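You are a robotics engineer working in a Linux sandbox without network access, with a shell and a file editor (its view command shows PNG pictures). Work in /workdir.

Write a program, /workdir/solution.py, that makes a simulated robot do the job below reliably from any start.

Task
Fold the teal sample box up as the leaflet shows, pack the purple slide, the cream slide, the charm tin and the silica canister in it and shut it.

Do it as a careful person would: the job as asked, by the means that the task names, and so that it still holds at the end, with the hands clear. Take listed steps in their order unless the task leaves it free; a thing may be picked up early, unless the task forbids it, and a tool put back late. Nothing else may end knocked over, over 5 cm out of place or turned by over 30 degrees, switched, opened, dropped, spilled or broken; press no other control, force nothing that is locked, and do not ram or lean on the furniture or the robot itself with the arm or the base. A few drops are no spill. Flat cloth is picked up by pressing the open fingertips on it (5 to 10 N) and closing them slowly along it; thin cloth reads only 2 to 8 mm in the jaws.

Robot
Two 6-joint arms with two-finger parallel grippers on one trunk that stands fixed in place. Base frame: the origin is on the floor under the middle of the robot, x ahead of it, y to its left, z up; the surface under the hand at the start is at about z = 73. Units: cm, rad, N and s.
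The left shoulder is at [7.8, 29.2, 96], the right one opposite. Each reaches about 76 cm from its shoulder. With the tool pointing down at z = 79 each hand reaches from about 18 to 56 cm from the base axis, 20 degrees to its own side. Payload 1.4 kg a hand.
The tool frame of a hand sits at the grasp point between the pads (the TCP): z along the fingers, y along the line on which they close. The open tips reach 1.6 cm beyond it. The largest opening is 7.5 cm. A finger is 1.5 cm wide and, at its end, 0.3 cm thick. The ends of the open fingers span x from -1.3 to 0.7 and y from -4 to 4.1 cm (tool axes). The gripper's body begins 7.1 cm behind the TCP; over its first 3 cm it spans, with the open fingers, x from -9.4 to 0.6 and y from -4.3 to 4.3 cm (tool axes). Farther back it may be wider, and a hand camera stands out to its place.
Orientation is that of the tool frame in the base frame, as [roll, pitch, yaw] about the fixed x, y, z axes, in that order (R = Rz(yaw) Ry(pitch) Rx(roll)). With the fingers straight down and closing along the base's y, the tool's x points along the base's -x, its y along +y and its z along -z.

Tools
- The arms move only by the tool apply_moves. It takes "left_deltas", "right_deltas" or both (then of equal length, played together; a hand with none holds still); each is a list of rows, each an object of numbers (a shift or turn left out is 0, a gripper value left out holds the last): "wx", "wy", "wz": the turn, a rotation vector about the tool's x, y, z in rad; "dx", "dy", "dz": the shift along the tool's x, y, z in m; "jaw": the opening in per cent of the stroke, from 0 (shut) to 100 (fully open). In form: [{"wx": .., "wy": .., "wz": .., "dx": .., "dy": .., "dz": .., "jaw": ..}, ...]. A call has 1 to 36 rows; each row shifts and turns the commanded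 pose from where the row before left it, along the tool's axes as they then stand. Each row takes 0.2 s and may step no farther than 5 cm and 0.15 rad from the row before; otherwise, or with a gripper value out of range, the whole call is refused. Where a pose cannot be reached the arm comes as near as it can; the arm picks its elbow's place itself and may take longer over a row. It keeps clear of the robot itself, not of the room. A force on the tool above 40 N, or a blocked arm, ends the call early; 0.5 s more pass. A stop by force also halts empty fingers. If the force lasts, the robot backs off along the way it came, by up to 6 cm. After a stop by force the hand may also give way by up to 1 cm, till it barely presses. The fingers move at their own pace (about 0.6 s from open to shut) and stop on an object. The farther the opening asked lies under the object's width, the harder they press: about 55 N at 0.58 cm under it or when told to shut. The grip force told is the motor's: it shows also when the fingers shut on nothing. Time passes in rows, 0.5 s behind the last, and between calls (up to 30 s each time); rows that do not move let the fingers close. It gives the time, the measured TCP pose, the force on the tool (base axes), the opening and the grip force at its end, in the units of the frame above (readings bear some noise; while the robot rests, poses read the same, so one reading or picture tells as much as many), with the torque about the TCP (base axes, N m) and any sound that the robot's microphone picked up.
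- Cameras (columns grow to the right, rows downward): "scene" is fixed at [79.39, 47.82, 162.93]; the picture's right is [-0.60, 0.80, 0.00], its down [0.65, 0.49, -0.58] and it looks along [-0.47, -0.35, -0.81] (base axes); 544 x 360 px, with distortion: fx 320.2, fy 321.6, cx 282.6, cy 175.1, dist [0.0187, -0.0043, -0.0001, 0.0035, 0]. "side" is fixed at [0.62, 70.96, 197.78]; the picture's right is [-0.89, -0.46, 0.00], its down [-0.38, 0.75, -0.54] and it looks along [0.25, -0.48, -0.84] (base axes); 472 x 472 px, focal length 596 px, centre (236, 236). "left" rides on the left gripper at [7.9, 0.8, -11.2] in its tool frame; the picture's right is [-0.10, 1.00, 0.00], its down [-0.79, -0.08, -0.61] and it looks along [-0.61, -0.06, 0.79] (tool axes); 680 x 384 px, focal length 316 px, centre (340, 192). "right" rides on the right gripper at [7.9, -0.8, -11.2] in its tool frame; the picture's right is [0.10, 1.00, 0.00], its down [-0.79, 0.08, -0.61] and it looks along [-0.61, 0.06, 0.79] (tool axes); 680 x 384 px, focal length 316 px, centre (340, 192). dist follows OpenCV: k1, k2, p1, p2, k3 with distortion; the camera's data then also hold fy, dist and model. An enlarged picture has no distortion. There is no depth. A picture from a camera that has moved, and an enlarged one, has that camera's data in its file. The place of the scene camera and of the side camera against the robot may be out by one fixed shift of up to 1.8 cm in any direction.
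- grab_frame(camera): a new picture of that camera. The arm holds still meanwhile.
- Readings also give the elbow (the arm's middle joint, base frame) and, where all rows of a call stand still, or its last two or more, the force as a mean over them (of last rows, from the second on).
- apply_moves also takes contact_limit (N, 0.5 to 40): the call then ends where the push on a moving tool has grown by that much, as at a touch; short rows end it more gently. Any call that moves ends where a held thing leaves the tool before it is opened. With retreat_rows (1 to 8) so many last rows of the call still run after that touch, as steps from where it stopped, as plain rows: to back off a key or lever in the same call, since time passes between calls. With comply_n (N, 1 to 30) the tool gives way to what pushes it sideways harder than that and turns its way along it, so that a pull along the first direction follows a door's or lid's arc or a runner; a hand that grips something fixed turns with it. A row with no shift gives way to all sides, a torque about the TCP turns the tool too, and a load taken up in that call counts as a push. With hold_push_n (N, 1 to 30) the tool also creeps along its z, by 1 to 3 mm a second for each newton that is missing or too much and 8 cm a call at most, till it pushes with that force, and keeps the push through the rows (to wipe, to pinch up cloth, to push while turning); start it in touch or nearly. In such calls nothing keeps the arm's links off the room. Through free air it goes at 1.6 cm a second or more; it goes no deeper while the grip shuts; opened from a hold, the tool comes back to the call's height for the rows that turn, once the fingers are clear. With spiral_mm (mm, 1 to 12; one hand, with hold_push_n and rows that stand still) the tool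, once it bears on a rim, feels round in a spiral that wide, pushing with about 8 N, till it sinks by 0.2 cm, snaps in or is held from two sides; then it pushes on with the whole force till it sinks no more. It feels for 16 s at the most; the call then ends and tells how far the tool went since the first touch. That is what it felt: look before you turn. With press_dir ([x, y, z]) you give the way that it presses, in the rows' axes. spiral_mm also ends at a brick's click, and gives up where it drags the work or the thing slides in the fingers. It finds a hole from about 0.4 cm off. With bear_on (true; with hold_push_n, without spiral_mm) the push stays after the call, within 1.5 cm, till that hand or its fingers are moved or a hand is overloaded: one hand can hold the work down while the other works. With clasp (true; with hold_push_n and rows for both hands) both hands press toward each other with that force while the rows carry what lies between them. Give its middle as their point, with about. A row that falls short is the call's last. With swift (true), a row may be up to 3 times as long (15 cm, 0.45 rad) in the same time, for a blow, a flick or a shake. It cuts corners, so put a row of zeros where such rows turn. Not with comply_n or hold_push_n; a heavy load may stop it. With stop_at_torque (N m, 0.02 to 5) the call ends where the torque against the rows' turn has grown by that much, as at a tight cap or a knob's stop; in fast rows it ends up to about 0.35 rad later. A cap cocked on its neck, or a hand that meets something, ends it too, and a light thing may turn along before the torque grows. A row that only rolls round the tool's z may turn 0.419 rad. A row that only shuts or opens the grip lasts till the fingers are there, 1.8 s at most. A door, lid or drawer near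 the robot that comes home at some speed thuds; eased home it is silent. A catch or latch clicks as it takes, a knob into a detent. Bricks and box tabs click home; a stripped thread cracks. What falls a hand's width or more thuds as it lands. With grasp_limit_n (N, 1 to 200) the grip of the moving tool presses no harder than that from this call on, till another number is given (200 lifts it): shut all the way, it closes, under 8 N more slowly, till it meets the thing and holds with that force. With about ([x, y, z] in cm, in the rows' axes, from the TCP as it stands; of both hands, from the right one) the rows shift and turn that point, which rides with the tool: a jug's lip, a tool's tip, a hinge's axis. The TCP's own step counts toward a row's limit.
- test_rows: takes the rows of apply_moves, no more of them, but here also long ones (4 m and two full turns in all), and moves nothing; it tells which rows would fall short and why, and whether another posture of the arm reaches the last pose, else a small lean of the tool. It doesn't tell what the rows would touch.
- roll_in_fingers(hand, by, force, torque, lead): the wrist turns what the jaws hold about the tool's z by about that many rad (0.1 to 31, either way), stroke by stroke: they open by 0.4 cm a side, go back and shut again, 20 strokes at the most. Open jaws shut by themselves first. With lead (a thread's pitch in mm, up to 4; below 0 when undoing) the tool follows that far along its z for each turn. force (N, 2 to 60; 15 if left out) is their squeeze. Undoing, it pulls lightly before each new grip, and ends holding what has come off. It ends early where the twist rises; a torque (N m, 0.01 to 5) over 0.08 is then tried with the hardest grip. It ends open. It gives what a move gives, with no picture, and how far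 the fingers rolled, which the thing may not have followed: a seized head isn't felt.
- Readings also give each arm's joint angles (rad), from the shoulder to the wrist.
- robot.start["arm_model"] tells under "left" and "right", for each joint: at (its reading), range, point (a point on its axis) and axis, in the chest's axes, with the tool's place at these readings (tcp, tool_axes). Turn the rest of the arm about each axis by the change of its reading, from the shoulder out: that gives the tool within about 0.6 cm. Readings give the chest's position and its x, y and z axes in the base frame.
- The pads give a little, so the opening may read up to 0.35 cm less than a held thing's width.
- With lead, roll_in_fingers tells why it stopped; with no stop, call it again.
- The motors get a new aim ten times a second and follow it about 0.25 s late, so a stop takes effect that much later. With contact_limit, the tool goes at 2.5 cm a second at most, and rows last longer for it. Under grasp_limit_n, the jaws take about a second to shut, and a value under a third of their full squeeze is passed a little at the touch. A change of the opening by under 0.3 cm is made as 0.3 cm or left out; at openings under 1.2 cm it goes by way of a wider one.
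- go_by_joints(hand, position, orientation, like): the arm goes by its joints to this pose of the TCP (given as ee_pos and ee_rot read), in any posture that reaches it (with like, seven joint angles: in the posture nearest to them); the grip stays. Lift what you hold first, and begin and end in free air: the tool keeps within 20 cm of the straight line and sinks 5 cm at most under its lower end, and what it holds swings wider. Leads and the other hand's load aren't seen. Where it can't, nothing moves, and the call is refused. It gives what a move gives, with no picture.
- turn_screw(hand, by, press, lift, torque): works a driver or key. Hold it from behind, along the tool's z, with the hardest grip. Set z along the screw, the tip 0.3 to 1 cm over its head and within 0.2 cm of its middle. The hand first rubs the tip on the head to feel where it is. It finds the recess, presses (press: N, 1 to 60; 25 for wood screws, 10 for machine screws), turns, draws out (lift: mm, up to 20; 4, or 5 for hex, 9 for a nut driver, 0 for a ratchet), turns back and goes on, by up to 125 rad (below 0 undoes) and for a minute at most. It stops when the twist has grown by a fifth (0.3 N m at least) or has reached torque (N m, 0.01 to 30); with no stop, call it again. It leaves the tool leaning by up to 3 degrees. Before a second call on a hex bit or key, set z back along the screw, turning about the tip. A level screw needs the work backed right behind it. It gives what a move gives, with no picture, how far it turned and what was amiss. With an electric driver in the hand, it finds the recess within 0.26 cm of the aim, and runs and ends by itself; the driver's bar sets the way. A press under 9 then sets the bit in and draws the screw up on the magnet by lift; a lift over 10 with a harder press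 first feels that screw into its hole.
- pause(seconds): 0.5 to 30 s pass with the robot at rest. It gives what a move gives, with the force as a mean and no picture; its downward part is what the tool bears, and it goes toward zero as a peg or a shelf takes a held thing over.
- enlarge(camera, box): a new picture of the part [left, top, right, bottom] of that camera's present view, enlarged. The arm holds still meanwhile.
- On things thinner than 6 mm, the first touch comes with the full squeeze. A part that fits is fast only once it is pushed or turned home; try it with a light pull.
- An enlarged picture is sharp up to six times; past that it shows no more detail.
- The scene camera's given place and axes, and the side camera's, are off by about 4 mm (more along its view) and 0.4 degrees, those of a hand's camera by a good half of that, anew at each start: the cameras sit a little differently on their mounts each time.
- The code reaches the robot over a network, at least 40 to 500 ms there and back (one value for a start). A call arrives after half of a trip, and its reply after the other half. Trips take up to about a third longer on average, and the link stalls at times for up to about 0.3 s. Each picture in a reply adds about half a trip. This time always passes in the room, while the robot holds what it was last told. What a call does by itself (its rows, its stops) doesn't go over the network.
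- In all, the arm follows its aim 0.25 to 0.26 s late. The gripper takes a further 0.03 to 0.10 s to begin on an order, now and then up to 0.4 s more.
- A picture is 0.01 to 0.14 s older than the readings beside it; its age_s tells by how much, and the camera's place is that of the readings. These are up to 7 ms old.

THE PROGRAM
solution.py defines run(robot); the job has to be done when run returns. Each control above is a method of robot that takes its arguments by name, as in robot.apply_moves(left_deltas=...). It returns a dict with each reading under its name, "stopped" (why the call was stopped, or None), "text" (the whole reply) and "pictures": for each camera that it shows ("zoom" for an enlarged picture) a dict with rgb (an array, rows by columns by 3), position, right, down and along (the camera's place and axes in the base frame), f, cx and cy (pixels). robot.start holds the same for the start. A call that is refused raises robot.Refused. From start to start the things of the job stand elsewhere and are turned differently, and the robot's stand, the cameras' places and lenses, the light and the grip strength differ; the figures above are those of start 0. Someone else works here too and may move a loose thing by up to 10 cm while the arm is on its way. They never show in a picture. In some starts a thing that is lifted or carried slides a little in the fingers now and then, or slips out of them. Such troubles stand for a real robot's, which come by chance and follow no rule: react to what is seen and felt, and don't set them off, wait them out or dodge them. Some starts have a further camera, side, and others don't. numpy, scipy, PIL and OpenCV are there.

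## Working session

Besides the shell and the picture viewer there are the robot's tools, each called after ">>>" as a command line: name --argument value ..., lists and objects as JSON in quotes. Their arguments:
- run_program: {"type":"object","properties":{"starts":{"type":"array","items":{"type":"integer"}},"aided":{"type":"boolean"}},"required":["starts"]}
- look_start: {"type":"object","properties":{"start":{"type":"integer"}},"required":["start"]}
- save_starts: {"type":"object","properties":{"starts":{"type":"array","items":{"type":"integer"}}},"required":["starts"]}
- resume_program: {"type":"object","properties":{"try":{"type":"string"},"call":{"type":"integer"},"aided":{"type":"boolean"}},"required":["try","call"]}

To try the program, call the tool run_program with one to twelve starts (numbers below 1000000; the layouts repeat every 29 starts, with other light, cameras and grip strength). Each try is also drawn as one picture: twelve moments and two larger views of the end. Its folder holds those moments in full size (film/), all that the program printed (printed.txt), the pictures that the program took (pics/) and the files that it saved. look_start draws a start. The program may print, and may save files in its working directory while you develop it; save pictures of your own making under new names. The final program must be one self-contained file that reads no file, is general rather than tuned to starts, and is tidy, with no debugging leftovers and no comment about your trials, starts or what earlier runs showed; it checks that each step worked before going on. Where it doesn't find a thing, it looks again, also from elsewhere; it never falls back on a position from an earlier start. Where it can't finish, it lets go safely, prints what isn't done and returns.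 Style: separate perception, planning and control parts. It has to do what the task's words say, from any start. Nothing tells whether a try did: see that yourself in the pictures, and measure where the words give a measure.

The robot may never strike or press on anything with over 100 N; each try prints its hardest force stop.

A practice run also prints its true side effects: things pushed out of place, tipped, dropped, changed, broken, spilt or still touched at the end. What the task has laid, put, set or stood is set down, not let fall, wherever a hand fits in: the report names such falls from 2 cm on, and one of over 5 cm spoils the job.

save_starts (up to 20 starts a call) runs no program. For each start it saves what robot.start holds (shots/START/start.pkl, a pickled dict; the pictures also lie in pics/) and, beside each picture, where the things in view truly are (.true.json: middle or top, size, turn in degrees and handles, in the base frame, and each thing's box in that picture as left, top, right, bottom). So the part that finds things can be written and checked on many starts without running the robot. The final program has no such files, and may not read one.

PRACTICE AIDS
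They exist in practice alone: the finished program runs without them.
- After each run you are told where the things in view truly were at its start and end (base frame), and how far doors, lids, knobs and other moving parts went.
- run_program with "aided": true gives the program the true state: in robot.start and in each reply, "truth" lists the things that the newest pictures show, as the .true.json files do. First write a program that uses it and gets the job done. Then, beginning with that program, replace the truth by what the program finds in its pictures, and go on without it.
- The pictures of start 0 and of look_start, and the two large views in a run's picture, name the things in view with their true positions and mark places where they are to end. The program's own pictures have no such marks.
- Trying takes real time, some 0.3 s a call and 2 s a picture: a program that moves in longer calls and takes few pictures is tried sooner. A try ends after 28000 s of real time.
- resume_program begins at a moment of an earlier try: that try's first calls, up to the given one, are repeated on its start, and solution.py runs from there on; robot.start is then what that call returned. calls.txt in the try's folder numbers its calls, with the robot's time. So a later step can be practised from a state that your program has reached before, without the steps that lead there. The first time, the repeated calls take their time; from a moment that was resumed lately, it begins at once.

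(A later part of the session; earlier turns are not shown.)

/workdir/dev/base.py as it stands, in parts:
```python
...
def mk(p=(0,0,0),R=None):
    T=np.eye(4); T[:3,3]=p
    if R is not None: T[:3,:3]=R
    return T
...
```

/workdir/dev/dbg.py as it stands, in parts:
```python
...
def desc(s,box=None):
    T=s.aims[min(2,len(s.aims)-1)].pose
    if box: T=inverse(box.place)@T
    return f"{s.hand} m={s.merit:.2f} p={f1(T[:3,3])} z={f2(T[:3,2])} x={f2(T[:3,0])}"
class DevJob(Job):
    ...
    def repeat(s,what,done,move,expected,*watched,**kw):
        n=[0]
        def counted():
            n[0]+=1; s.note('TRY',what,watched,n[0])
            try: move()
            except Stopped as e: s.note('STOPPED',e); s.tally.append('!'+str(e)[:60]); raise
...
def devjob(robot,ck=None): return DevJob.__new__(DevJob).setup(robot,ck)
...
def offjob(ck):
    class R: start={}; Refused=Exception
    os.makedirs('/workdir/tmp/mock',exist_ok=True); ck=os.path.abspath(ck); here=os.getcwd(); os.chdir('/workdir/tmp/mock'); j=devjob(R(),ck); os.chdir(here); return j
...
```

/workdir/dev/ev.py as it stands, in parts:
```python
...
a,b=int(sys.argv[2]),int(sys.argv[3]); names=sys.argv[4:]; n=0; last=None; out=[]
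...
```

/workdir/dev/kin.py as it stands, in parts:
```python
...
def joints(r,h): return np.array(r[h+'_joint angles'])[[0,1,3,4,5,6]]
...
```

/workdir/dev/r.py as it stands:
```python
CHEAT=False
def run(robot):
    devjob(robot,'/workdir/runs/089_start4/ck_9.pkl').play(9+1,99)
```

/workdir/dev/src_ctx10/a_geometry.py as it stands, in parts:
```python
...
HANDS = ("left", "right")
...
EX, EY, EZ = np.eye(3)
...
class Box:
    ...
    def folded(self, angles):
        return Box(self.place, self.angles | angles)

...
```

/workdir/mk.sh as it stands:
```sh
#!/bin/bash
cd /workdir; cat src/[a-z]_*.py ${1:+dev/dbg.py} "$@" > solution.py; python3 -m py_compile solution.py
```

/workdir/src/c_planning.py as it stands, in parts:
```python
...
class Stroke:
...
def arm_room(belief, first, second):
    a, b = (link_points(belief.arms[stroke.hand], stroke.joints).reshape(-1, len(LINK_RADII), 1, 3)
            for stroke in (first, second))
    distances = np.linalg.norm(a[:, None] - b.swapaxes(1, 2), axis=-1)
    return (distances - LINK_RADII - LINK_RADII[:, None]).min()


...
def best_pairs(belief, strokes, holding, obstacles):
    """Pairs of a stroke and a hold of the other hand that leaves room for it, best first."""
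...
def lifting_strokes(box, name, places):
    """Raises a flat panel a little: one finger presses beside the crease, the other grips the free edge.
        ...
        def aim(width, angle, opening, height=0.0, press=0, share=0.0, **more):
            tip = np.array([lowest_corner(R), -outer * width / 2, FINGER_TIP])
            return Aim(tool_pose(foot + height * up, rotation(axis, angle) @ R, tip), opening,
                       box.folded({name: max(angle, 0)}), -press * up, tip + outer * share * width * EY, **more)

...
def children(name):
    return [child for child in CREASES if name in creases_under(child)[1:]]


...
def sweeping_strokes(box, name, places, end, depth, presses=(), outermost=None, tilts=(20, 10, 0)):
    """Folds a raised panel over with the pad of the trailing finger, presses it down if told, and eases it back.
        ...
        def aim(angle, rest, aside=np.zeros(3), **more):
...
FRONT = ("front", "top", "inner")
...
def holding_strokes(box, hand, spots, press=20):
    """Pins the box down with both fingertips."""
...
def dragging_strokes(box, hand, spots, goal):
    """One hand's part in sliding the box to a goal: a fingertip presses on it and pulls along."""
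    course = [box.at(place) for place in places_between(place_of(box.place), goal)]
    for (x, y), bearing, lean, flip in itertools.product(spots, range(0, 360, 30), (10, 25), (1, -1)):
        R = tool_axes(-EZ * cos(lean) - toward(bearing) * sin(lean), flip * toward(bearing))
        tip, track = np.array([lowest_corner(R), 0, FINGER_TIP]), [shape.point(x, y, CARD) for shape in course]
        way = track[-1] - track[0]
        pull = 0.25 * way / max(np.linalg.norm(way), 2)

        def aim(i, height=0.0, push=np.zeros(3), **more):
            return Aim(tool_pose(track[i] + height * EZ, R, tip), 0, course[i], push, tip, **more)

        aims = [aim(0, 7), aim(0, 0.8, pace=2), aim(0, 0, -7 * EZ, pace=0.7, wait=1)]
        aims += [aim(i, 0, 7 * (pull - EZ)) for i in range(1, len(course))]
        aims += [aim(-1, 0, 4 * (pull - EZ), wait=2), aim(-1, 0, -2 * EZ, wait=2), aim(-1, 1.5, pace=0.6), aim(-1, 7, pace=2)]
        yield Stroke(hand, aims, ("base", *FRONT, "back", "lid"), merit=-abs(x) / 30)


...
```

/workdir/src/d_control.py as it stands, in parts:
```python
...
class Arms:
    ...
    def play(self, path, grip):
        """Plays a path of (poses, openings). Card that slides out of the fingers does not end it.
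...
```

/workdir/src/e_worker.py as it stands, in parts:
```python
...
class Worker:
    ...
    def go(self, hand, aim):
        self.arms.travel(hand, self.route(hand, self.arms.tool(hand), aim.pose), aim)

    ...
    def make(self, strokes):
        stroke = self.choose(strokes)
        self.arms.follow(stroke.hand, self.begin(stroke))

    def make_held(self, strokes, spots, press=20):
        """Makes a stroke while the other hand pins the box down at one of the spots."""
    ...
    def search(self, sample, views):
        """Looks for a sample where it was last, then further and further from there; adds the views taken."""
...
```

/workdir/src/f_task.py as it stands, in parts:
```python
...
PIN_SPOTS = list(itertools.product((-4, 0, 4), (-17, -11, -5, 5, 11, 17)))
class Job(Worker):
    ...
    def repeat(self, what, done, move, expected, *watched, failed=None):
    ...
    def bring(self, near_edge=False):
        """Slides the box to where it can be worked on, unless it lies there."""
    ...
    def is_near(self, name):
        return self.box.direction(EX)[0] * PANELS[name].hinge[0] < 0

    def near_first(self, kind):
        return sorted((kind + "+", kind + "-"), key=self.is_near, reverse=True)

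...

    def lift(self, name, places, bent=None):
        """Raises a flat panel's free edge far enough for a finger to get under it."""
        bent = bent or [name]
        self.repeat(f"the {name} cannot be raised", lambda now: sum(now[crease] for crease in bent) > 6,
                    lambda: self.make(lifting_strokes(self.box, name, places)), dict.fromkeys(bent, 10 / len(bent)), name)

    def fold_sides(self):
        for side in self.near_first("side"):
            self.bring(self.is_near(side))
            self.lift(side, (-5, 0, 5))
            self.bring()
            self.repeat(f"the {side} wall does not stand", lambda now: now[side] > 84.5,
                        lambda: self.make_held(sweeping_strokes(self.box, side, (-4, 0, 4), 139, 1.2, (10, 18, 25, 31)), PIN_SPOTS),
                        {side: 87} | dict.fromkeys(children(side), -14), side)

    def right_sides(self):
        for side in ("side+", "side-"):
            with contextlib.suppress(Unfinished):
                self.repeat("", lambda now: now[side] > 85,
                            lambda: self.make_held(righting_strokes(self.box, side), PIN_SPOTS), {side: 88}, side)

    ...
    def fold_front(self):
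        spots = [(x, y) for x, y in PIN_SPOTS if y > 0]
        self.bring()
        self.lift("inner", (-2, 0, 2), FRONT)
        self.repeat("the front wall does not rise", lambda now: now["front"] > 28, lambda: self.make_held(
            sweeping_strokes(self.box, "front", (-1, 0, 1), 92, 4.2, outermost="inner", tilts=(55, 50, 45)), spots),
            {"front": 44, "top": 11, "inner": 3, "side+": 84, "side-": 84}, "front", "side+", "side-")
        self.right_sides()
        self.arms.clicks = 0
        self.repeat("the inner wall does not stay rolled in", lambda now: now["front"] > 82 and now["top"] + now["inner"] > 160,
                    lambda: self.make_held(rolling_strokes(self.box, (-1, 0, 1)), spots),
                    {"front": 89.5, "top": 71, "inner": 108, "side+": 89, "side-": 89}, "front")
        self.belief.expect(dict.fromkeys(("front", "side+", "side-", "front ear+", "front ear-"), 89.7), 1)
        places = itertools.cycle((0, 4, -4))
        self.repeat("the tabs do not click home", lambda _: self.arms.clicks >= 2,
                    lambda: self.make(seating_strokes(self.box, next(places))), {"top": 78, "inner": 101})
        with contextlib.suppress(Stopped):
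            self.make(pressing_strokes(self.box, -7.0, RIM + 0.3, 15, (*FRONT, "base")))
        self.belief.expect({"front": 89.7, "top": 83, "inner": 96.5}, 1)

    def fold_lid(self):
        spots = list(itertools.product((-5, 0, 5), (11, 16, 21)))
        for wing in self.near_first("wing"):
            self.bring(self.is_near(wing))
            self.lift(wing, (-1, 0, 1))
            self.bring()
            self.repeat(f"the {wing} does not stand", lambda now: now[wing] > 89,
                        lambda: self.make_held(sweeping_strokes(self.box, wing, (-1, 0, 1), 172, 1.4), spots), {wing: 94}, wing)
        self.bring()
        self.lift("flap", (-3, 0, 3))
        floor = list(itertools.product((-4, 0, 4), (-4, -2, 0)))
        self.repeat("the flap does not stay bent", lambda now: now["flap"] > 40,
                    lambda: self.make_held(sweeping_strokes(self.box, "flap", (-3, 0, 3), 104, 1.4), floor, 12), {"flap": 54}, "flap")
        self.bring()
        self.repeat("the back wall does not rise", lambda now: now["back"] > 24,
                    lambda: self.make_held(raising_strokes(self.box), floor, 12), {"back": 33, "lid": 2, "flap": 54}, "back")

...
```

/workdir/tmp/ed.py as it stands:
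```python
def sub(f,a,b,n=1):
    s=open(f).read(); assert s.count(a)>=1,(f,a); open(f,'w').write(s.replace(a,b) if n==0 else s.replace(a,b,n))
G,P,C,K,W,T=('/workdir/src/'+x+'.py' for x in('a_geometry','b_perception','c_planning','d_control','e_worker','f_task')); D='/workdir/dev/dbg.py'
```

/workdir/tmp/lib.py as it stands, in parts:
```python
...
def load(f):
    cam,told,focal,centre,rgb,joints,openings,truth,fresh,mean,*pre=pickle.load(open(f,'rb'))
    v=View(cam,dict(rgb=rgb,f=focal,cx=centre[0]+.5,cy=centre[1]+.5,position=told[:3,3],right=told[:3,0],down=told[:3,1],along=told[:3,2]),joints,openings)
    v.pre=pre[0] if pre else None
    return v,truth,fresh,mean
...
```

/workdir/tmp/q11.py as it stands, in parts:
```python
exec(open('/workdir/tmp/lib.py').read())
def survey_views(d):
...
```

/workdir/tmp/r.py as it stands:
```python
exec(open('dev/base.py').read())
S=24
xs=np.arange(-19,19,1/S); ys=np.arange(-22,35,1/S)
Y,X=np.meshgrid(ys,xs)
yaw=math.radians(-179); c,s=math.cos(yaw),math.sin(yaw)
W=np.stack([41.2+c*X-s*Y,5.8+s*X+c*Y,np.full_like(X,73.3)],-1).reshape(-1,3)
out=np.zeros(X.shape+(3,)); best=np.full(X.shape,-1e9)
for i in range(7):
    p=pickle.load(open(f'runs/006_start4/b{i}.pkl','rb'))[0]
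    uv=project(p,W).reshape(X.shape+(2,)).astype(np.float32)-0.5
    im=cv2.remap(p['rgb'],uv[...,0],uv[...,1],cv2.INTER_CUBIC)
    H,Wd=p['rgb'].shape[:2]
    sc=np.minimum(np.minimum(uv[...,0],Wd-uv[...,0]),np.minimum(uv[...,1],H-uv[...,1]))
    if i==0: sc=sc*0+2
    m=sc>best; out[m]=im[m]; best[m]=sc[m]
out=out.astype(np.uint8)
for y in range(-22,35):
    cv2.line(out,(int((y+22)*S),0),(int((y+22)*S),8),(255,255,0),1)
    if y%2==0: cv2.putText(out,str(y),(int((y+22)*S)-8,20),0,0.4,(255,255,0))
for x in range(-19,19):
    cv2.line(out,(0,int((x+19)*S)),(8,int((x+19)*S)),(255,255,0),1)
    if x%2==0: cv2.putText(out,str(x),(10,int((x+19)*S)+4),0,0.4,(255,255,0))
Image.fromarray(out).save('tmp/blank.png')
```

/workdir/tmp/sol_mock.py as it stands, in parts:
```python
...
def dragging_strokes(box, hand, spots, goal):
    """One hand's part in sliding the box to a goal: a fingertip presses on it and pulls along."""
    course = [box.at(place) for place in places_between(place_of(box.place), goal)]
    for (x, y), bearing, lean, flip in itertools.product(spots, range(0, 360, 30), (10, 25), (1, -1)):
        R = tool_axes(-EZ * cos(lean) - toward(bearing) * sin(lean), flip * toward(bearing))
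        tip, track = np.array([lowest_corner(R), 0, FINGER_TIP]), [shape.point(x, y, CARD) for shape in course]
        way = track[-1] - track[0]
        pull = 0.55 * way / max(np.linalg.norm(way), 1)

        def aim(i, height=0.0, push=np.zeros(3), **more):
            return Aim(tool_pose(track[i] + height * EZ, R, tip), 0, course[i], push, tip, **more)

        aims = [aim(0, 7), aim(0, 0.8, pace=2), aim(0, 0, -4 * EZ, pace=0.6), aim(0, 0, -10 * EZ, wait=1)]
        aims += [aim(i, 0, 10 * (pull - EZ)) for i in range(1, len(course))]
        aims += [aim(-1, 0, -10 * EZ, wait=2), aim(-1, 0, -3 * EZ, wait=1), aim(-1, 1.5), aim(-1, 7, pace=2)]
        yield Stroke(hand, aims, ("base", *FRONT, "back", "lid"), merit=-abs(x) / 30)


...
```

```bash
cd /workdir && python3 dev/ev.py 94_2 59 203 s+ s- | tr '|' '\n' | cut -c1-150 | grep -vE "^ [0-9]+ [lr]  " | head -60
```

```text
59 LOOK left -1.00 n0 err[-0.8 0.1 -0.6] 
 59 SIGHT cream slide [53.8 39.6 2.4] [54.1 39.1 75.2 1.0 0.0] 
 59 CK 1 
 59 STEP the side walls 
 59 TRY the box cannot be slid into reach () 1 
 60 l [40.6 3.1 144.0] 0 0 
 61 BEGIN left m=0.00 p=[-0.0 -17.0 1.9] z=[-0.02 0.17 -0.98] x=[0.11 -0.98 -0.17] 
 63 BEGIN right m=0.00 p=[0.7 22.5 2.0] z=[0.14 0.10 -0.98] x=[0.79 0.59 0.17] 
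 66 l [41.3 6.2 166.0] 0 0 
 71 TRY the box cannot be slid into reach () 2 
 73 BEGIN left m=0.00 p=[0.9 -16.8 2.0] z=[0.17 0.04 -0.98] x=[0.95 0.25 0.17] 
 75 BEGIN right m=0.00 p=[0.9 22.2 2.0] z=[0.17 0.04 -0.98] x=[0.95 0.25 0.17] 
 78 l [41.5 6.4 173.0] 0 0 
 82 TRY the box cannot be slid into reach () 3 
 84 BEGIN left m=0.00 p=[0.9 -16.9 2.0] z=[0.17 0.02 -0.98] x=[0.98 0.14 0.17] 
 86 BEGIN right m=0.00 p=[0.9 22.1 2.0] z=[0.17 0.02 -0.98] x=[0.98 0.14 0.17] 
 89 l [41.9 6.6 176.0] 0 0 
 93 TRY the side+ cannot be raised ('side+',) 1 
 95 BEGIN left m=-0.04 p=[13.5 -6.2 1.7] z=[-0.03 -0.00 -1.00] x=[-0.00 -1.00 0.00] 
 100 l [41.8 6.6 176.0] 6 0 
 101 l [41.6 6.5 177.0] 4 0 
 102 l [42.0 6.5 176.0] 4 0 
 105 TRY the side+ wall does not stand ('side+',) 1 
 107 BEGIN right m=0.00 p=[-0.0 11.5 1.8] z=[0.04 -0.50 -0.87] x=[-0.07 0.86 -0.50] 
 110 BEGIN left m=-0.16 p=[13.1 -5.2 3.0] z=[-0.34 -0.00 -0.94] x=[0.00 -1.00 0.00] 
 113 l [42.2 6.6 175.0] 23 0 P1.4 L2.64 
 114 l [42.5 6.6 175.0] 58 0 P4.2 L1.24 
 127 TRY the side+ wall does not stand ('side+',) 2 
 129 BEGIN left m=0.00 p=[-4.1 -10.3 2.1] z=[-0.03 0.26 -0.97] x=[-0.11 0.96 0.26] 
 132 BEGIN right m=0.00 p=[8.5 5.2 7.5] z=[-0.34 0.00 -0.94] x=[-0.00 1.00 0.00] 
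 152 TRY the box cannot be slid into reach () 1 
 154 BEGIN left m=0.00 p=[0.9 -16.9 2.0] z=[0.17 0.02 -0.98] x=[0.98 0.11 0.17] 
 156 BEGIN right m=0.00 p=[0.9 22.1 2.0] z=[0.17 0.02 -0.98] x=[0.98 0.11 0.17] 
 159 l [42.3 6.9 177.0] 88 0 
 163 TRY the side- cannot be raised ('side-',) 1 
 165 BEGIN left m=-0.35 p=[-13.5 -5.5 1.7] z=[0.03 0.47 -0.88] x=[0.02 -0.88 -0.47] 
 170 l [42.1 6.9 177.0] 88 7 
 171 stopped in row 21 (left hand): the arm was blocked (hand on something outside); the commanded pose is now the measured one  
 171 l [41.8 6.9 177.0] 88 14 
 171 STOPPED stopped in row 21 (left hand): the arm was blocked (hand on something outside); the commanded pose is now the measured one 
 172 r [41.9 6.9 177.0] 88 13 
 180 TRY the side- wall does not stand ('side-',) 1 
 182 BEGIN right m=0.00 p=[-3.5 11.3 1.8] z=[-0.42 -0.28 -0.87] x=[0.72 0.48 -0.50] 
 185 BEGIN left m=-2.58 p=[-12.5 -4.5 1.7] z=[-0.00 0.50 -0.87] x=[-0.00 -0.87 -0.50] 
 203 CK 2 
 203 STEP the ears 
 203 TRY the front ear+ does not stay in ('front ear+', 'side+') 1
```

```bash
cd /workdir && python3 dev/ev.py 94_2 468 520 back lid flap | tr '|' '\n' | cut -c1-150 | head -40; sed -n '/^66 apply/,/^68 /p' runs/094_start2/log.txt | cut -c1-200; sed -n '/^167 /,/^172 /p' runs/094_start2/log.txt | cut -c1-220
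```

```text
468 r [41.6 6.7 177.0] 0 0 8 
 469 LOOK right 0.95 n100 err[-0.8 -0.4 -0.3] top80/83 
 470 r [41.8 7.2 177.0] 1 4 18 P2.1 L2.23 
 471 r [42.1 8.5 176.0] 1 6 24 P5.8 L1.30 
 472 r [42.3 9.5 175.0] 0 6 28 P7.4 L0.87 
 473 r [42.3 9.7 175.0] 0 2 69 P8.5 L-0.97 P7.1 L-1.07 
 475 r  0 2 35 
 477 l [42.3 9.5 175.0] 0 2 35 
 478 l  0 0 35 
 481 LOOK right -1.00 n0 err[-1.5 -3.2 1.7] top80/83 flap54/35 
 484 LOOK right 0.89 n251 err[-0.8 -0.7 -0.7] top80/83 
 484 TRY the flap does not stay bent ('flap',) 2 
 486 BEGIN left m=0.00 p=[0.2 0.5 1.8] z=[-0.21 -0.46 -0.87] x=[0.36 0.79 -0.50] 
 488 LOOK left 0.93 n134 err[-0.8 -0.4 -0.5] top80/83 
 489 BEGIN right m=0.00 p=[1.2 28.3 4.5] z=[0.00 -0.33 -0.94] x=[1.00 0.00 0.00] 
 491 LOOK right 0.96 n120 err[-0.8 -0.4 -0.5] top79/83 
 492 r  0 0 57 P2.1 L0.40 
 493 r  1 4 60 P3.5 L-0.21 
 494 r  4 6 53 P3.2 L-0.46 
 495 r  5 7 52 P2.7 L-0.37 
 496 r  6 7 52 P2.2 L-0.22 
 497 r  7 8 52 P1.9 L0.08 P2.0 L0.10 
 499 r  0 8 35 
 502 l  0 0 35 
 505 LOOK right -1.00 n0 err[-0.8 -0.4 -0.5] top79/83 flap54/35 
 508 LOOK right 0.92 n69 err[-0.6 -0.8 -0.6] top79/83 
 508 TRY the flap does not stay bent ('flap',) 3 
 510 BEGIN left m=0.00 p=[-3.8 0.5 1.8] z=[-0.21 -0.46 -0.87] x=[0.36 0.79 -0.50] 
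 512 LOOK left 0.97 n123 err[-0.7 -0.5 -0.4] top79/83 
 513 BEGIN right m=0.00 p=[-3.3 28.3 4.6] z=[-0.00 -0.34 -0.94] x=[1.00 0.00 -0.00] 
 516 LOOK right 0.97 n101 err[-0.7 -0.5 -0.4] top79/83 
 517 r  1 3 53 P2.1 L-0.05 
 518 r  4 5 53 P2.9 L-0.66 
 519 r  4 6 52 P2.1 L-0.57 
 520 r  5 6 51 P1.5 L-0.39
66 apply_moves ['left_deltas', 'right_deltas'] None [] [41.3 6.2 166.0] 
      l gap 1.0 2d F[0.2 -1.0 1.8] w0.0 | r gap 0.7 1d F[-0.4 -0.5 0.7] w0.0
67 apply_moves ['left_deltas', 'right_deltas'] None [] [41.3 6.2 166.0] 
      l gap 0.5 1d F[-1.9 0.5 -2.0] w0.0 | r gap 0.5 1d F[1.6 0.7 -1.4] w0.0
68 apply_moves ['left_deltas'] None [] [41.3 6.2 166.0] 
167 LOOK left 0.98 n176 err[-1.0 -0.3 -1.2] 
168 apply_moves ['left_deltas'] None [] [42.3 6.9 177.0] s+=88 fe+=-18 be+=-18? be-=1
      l gap 11.6 14d F[-5.0 0.2 25.7] w7.49 | r gap 0.4 0d F[0.3 -0.4 0.0] w7.51
169 apply_moves ['left_deltas', 'grasp_limit_n'] None [] [42.3 6.9 177.0] s+=88 s-=26 fe+=-18 be+=-18? be-=1
      l gap 15.1 24d F[2.9 -0.1 24.6] w6.79 | r gap 0.4 0d F[0.7 -0.4 0.1] w7.51
170 apply_moves ['left_deltas', 'grasp_limit_n'] None [] [42.1 6.9 177.0] s+=88 s-=7 fe+=-18 be+=-18? be-=1
      l gap 8.0 9d F[3.6 -1.0 17.2] w7.49 | r gap 0.4 0d F[1.1 -0.2 0.4] w7.51
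171 apply_moves ['left_deltas', 'grasp_limit_n'] stopped in row 21 (left hand): the arm was blocked (hand on something outside); the commanded pose is now the measured one [] [41.8 6.9 177.0] s+=88 s-=14 fe+=-18 be+=-18?
      l gap 13.2 23d F[3.0 -1.1 14.4] w4.81 | r gap 0.4 0d F[0.5 0.0 0.3] w7.51
171 ## STOPPED stopped in row 21 (left hand): the arm was blocked (hand on something outside); the commanded pose is now the measured one
172 apply_moves ['right_deltas'] None [] [41.9 6.9 177.0] s+=88 s-=13 fe+=-18 be+=-18? be-=1
```

```bash
cd /workdir && cat > tmp/q13.py <<'EOF'
exec(open('/workdir/tmp/lib.py').read())
j=offjob('runs/094_start2/ck_4.pkl')
for wings in (0,94):
  box=j.box.folded({'flap':10,'wing+':wings,'wing-':wings})
  for spots in ([(x,y) for x in(-7,-4,0,4,7) for y in(16,18)],[(x,y) for x in(-7,-4,0,4,7) for y in(15,)],[(x,y) for x in(-7,-4,0,4,7) for y in(12,)]):
    P=list(itertools.islice(best_pairs(j.belief,sweeping_strokes(box,'flap',(-6,-3,0,3,6),104,1.4),lambda h:holding_strokes(box,h,spots),j.obstacles),40))
    print(wings,spots[0],len(P),*[f"\n   {desc(a,box)} | {desc(b,box)} room {arm_room(j.belief,a,replace(b,joints=b.joints[-1:])):.1f}" for a,b in P[:2]])
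EOF
python3 tmp/q13.py; python3 dev/ev.py 89 520 583 back lid flap | tr '|' '\n' | cut -c1-150 | grep -A16 "flap does not stay" | head -24
```

```text
0 (-7, 16) 30 
   right m=0.00 p=[-3.3 29.3 3.1] z=[-0.00 -0.34 -0.94] x=[1.00 0.00 -0.00] | left m=0.00 p=[4.5 17.8 1.8] z=[-0.45 0.22 -0.87] x=[0.77 -0.39 -0.50] room 11.4 
   right m=0.00 p=[-3.3 29.3 3.1] z=[-0.00 -0.34 -0.94] x=[1.00 0.00 -0.00] | left m=0.00 p=[6.4 17.6 2.1] z=[-0.22 -0.14 -0.97] x=[-0.81 -0.53 0.26] room 9.4
0 (-7, 15) 40 
   right m=0.00 p=[-6.3 29.3 3.1] z=[-0.00 -0.34 -0.94] x=[1.00 0.00 -0.00] | left m=-0.00 p=[-0.6 14.6 2.1] z=[-0.22 -0.14 -0.97] x=[-0.81 -0.53 0.26] room 7.9 
   right m=0.00 p=[-3.3 29.3 3.1] z=[-0.00 -0.34 -0.94] x=[1.00 0.00 -0.00] | left m=0.00 p=[3.4 14.6 2.1] z=[-0.22 -0.14 -0.97] x=[-0.81 -0.53 0.26] room 8.4
0 (-7, 12) 40 
   right m=0.00 p=[-3.3 29.3 3.1] z=[-0.00 -0.34 -0.94] x=[1.00 0.00 -0.00] | left m=0.00 p=[0.1 12.0 1.9] z=[-0.26 -0.01 -0.97] x=[0.96 0.06 -0.26] room 6.9 
   right m=0.00 p=[-3.3 29.3 3.1] z=[-0.00 -0.34 -0.94] x=[1.00 0.00 -0.00] | left m=0.00 p=[0.5 12.0 1.8] z=[-0.50 -0.03 -0.87] x=[0.86 0.05 -0.50] room 10.6
94 (-7, 16) 23 
   right m=0.00 p=[-3.3 29.3 3.1] z=[-0.00 -0.34 -0.94] x=[1.00 0.00 -0.00] | left m=0.00 p=[7.1 18.0 1.9] z=[-0.26 -0.01 -0.97] x=[0.96 0.06 -0.26] room 7.1 
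   right m=0.00 p=[-3.3 29.3 3.1] z=[-0.00 -0.34 -0.94] x=[1.00 0.00 -0.00] | left m=-0.03 p=[4.5 17.8 1.8] z=[-0.45 0.22 -0.87] x=[0.77 -0.39 -0.50] room 11.4
94 (-7, 15) 26 
   right m=0.00 p=[-3.3 29.3 3.1] z=[-0.00 -0.34 -0.94] x=[1.00 0.00 -0.00] | left m=0.00 p=[4.5 14.8 1.8] z=[-0.45 0.22 -0.87] x=[0.77 -0.39 -0.50] room 13.3 
   right m=0.00 p=[-3.3 29.3 3.1] z=[-0.00 -0.34 -0.94] x=[1.00 0.00 -0.00] | left m=0.00 p=[6.9 14.9 1.9] z=[0.22 0.14 -0.97] x=[-0.81 -0.53 -0.26] room 7.8
94 (-7, 12) 40 
   right m=0.00 p=[-3.3 29.3 3.1] z=[-0.00 -0.34 -0.94] x=[1.00 0.00 -0.00] | left m=0.00 p=[0.1 12.0 1.9] z=[-0.26 -0.01 -0.97] x=[0.96 0.06 -0.26] room 6.9 
   right m=0.00 p=[-3.3 29.3 3.1] z=[-0.00 -0.34 -0.94] x=[1.00 0.00 -0.00] | left m=0.00 p=[0.5 12.0 1.8] z=[-0.50 -0.03 -0.87] x=[0.86 0.05 -0.50] room 10.6
 545 TRY the flap does not stay bent ('flap',) 1 
 547 BEGIN left m=0.00 p=[0.3 0.5 1.8] z=[-0.27 -0.42 -0.87] x=[0.47 0.73 -0.50] 
 549 LOOK left 0.62 n88 err[-0.6 0.1 0.9] 
 550 BEGIN right m=0.00 p=[1.2 29.0 3.2] z=[-0.00 -0.34 -0.94] x=[1.00 0.00 0.00] 
 553 r  0 1 53 P2.1 L0.90 
 554 r  0 0 72 P4.1 L-0.01 
 555 r  0 0 83 P4.1 L-0.12 
 556 r  0 0 93 P4.0 L-0.21 
 557 r  0 0 95 P3.7 L-0.31 
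 558 r  0 0 48 
 564 TRY the back wall does not rise ('back',) 1 
 567 BEGIN left m=-0.03 p=[4.0 -2.5 1.8] z=[0.03 0.50 -0.87] x=[-0.05 -0.86 -0.50] 
 570 BEGIN right m=-0.15 p=[4.0 29.8 3.8] z=[0.00 -0.48 -0.88] x=[1.00 -0.00 0.00] 
 574 r  0 3 47 
 575 r  0 3 48 
 576 r  49 8 48 
 577 r  32 0 46 
```

```bash
cd /workdir && cat > dev/lifts.py <<'EOF'
import sys,re,glob
for pat in sys.argv[1:]:
  for d in sorted(glob.glob(f'/workdir/runs/{pat}*')):
    L=open(d+'/log.txt').read().split('\n'); i=0
    while i<len(L):
        m=re.search(r'TRY the (\S+) cannot be raised',L[i])
        if m:
            name=m.group(1); key={'side+':'s+','side-':'s-','wing+':'w+','wing-':'w-'}.get(name,name); out=[]; hand='l'; seen=False
            for k in range(i+1,min(i+40,len(L))):
                l=L[k]
                if 'BEGIN' in l: hand=l.split()[3][0]; head=l.split('BEGIN ')[1]
                if 'LOOK' in l and not seen: seen=True; err=l.split('err')[1].split(']')[0]+']'; continue
                if seen and 'apply_moves' in l:
                    g=lambda key:int((re.search(' '+re.escape(key)+r'=(-?\d+)',l) or [0,0])[1])
                    a=g(key)+(g('front')+g('top') if key=='inner' else 0)
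                    part=L[k+1].split('|')[hand=='r']
                    out.append(f"{a}{'!' if 'blocked' in l else '?' if 'left the tool' in l else ''}(w{part.split(' w')[1].strip()})")
                if seen and (' test ' in l or 'TRY' in l): break
            print(d[-11:].strip('/s'),L[i].split()[0],name,head[:1],re.sub(r' x=.*','',head.split('p=')[1]),*out[1:6])
        i+=1
EOF
python3 dev/lifts.py 085 086 089 094_start2
```

```text
085_start4 87 side+ r [13.5 6.2 1.7] z=[-0.03 -0.00 -1.00] 24(w6.5) 6(w7.46) 37(w5.49) 14(w7.49) 14(w7.49)
085_start4 148 side- l [-13.5 -5.1 1.7] z=[0.03 0.26 -0.97] 27(w7.18) 8(w7.49) 40(w5.46) 15(w7.46)
086_start4 87 side+ r [13.5 6.2 1.7] z=[-0.03 -0.00 -1.00] 24(w6.53) 6(w7.49) 39(w5.5) 15(w7.5) 15(w7.5)
086_start4 125 side- l [-13.5 -5.1 1.7] z=[0.03 0.26 -0.97] 26(w7.07) 7(w7.46) 42(w6.1) 16(w7.5)
089_start4 373 inner l [2.1 -16.9 1.8] z=[-0.26 0.02 -0.97] 25(w6.37) 0(w7.26) 36(w6.1) 4(w7.18)
089_start4 384 inner l [2.1 -16.8 1.9] z=[-0.26 0.01 -0.97] 29(w6.5) 5(w7.18) 42(w6.06) 7(w7.15)
089_start4 460 wing+ r [12.6 23.3 1.8] z=[-0.03 0.01 -1.00] 23(w5.3) 6(w6.58) 40(w4.74) 15(w6.64)
089_start4 494 wing- r [-12.6 21.1 1.8] z=[0.03 -0.25 -0.97] 28(w6.27) 8(w6.54) 20!(w4.62) 20(w1.31) 20(w0.0)
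089_start4 534 flap r [1.2 30.2 1.9] z=[0.00 -0.03 -1.00] 27(w6.3) 8(w6.61) 44(w5.15) 19(w6.56)
094_start2 93 side+ l [13.5 -6.2 1.7] z=[-0.03 -0.00 -1.00] 6(w5.22) 6(w7.45) 4(w1.13) 4(w7.51)
094_start2 163 side- l [-13.5 -5.5 1.7] z=[0.03 0.47 -0.88] 26(w6.79) 7(w7.49) 14!(w4.81) 13(w1.51) 13(w0.02)
094_start2 294 inner l [2.1 -16.9 1.8] z=[-0.26 0.02 -0.97] 25(w6.32) 0(w7.22) 36(w5.9) 3(w7.22)
094_start2 306 inner l [2.1 -16.8 1.9] z=[-0.26 -0.00 -0.97] 29(w6.5) 5(w7.18) 42(w5.6) 7(w7.2)
094_start2 373 wing+ r [12.6 22.2 1.8] z=[-0.03 0.01 -1.00] 24(w5.02) 6(w6.61) 7(w0.02) 7(w6.62)
094_start2 385 wing+ r [12.6 22.2 1.8] z=[-0.03 0.01 -1.00] 32(w5.42) 11(w6.61) 43(w4.72) 17(w6.61)
094_start2 418 wing- r [-12.6 23.2 1.8] z=[0.03 0.01 -1.00] 27(w5.9) 8(w6.59) 38(w4.54) 15(w6.62)
094_start2 451 flap r [1.2 30.2 1.9] z=[0.00 -0.03 -1.00] 26(w5.71) 7(w6.61) 8(w2.02) 8(w6.55)
```

```bash
cd /workdir && cat > tmp/e1.py <<'EOF'
exec(open('/workdir/tmp/ed.py').read())
a=open(T).read(); i=a.index('    def lift(self'); j=a.index('    def right_sides')
a=a[:i]+'''    def lift(self, name, places):
        """Raises a flat panel's free edge far enough for a finger to get under it."""
        bent, enough = (FRONT, 6) if name == "inner" else ([name], 9)

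        def move():
            self.bring(self.is_near(name))
            self.make(lifting_strokes(self.box, name, places))

        self.repeat(f"the {name} cannot be raised", lambda now: sum(now[crease] for crease in bent) > enough,
                    move, dict.fromkeys(bent, 12 / len(bent)), name)

    def sweep(self, name, places, spots, *more, **named):
        """Folds a panel up from wherever it is."""
        self.lift(named.get("outermost", name), places)
        self.bring()
        self.make_held(sweeping_strokes(self.box, name, places, *more, **named), spots)

    def fold_sides(self):
        for side in self.near_first("side"):
            self.repeat(f"the {side} wall does not stand", lambda now: now[side] > 84.5,
                        lambda: self.sweep(side, (-4.5, 0, 4.5), PIN_SPOTS, 139, 1.2, (10, 18, 25, 31)),
                        {side: 87} | dict.fromkeys(children(side), -14), side)

'''+a[j:]
open(T,'w').write(a)
sub(T,'''        self.bring()
        self.lift("inner", (-2, 0, 2), FRONT)
        self.repeat("the front wall does not rise", lambda now: now["front"] > 28, lambda: self.make_held(
            sweeping_strokes(self.box, "front", (-1, 0, 1), 92, 4.2, outermost="inner", tilts=(55, 50, 45)), spots),
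            {"front": 44, "top": 11, "inner": 3, "side+": 84, "side-": 84}, "front", "side+", "side-")
''','''        self.repeat("the front wall does not rise", lambda now: now["front"] > 28,
                    lambda: self.sweep("front", (-1.5, 0, 1.5), spots, 92, 4.2, outermost="inner", tilts=(55, 50, 45)),
                    {"front": 44, "top": 11, "inner": 3, "side+": 84, "side-": 84}, "front", "side+", "side-")
''')
a=open(T).read(); i=a.index('        for wing in self.near_first("wing"):'); j=a.index('        self.bring()\n        self.repeat("the back wall does not rise"')
a=a[:i]+'''        for wing in self.near_first("wing"):
            self.repeat(f"the {wing} does not stand", lambda now: now[wing] > 89,
                        lambda: self.sweep(wing, (-1, 0, 1), spots, 172, 1.4), {wing: 94}, wing)
        spots = list(itertools.product((-7, -4, 4, 7), (16.5, 18.5)))
        self.repeat("the flap does not stay bent", lambda now: now["flap"] > 40,
                    lambda: self.sweep("flap", (-3, 0, 3), spots, 104, 1.4), {"flap": 54}, "flap")
        floor = list(itertools.product((-4, 0, 4), (-4, -2, 0)))
'''+a[j:]
open(T,'w').write(a)
sub(C,'pull = 0.25 * way','pull = 0.4 * way')
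sub(C,'aim(0, 0, -7 * EZ, pace=0.7, wait=1)]','aim(0, 0, -10 * EZ, pace=0.7, wait=1)]')
sub(C,'aim(i, 0, 7 * (pull - EZ))','aim(i, 0, 10 * (pull - EZ))')
sub(C,'[aim(-1, 0, 4 * (pull - EZ), wait=2)','[aim(-1, 0, 6 * (pull - EZ), wait=2)')
sub(D,'''        n=[0]
        def counted():''','''        n=[0]
        def counted():''')
EOF
python3 tmp/e1.py && cat > dev/full.py <<'EOF'
CKS=[]
def run(robot):
    st=robot.start
    if not CKS or st.get('time_s',1)==0: return devjob(robot).play()
    def off(p):
        r=pickle.load(open(p,'rb'))['reading']
        return sum(np.linalg.norm(np.subtract(r[h+'_ee_pos'],st[h+'_ee_pos'])) for h in HANDS)+abs(r['time_s']-st['time_s'])/50
    p=min(CKS,key=off); devjob(robot,p).play(int(p.split('_')[-1][:-4])+1)
EOF
cat > dev/go.sh <<'EOF'
#!/bin/bash
# go.sh [RUN_START:STEP ...]: dev build that runs from the start, or resumes from whichever of these checkpoints matches
cd /workdir; l=""
for a in "$@"; do r=${a%%_*}; s=${a#*_}; d=/workdir/runs/$(printf %03d $r)_start${s%%:*}; l="$l'$d/ck_${a##*:}.pkl',"; echo $(basename $d) $(grep " CK ${a##*:}\$" $d/log.txt); done
sed "s#^CKS=.*#CKS=[$l]#" dev/full.py > dev/r.py; ./mk.sh dev/r.py
EOF
chmod +x dev/go.sh; dev/go.sh 94_2:4; cat dev/mockall.sh; grep -n "def look" -A22 dev/mock.py | head -50
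```

```text
094_start2 373 CK 4
#!/bin/bash
cd /workdir; cp solution.py tmp/sol_mock.py; rm -f tmp/m_*.txt
printf '%s\n' "$@" | OMP_NUM_THREADS=1 xargs -P 2 -I{} sh -c 'SOL=/workdir/tmp/sol_mock.py python3 dev/mock.py {} > tmp/m_{}.txt 2>&1'
for n in "$@"; do echo "$n: $(cat tmp/m_$n.txt | sed -E 's/^[0-9]+ c[0-9]+ //; /^END/d; s/=[0-9]+//g; s/(purp|crea|char|sili)>box/\1/g' | tr '\n' ' ' | sed -E 's/ (s|w|fe|be)[+-]\b//g' | cut -c1-420)"; done
```

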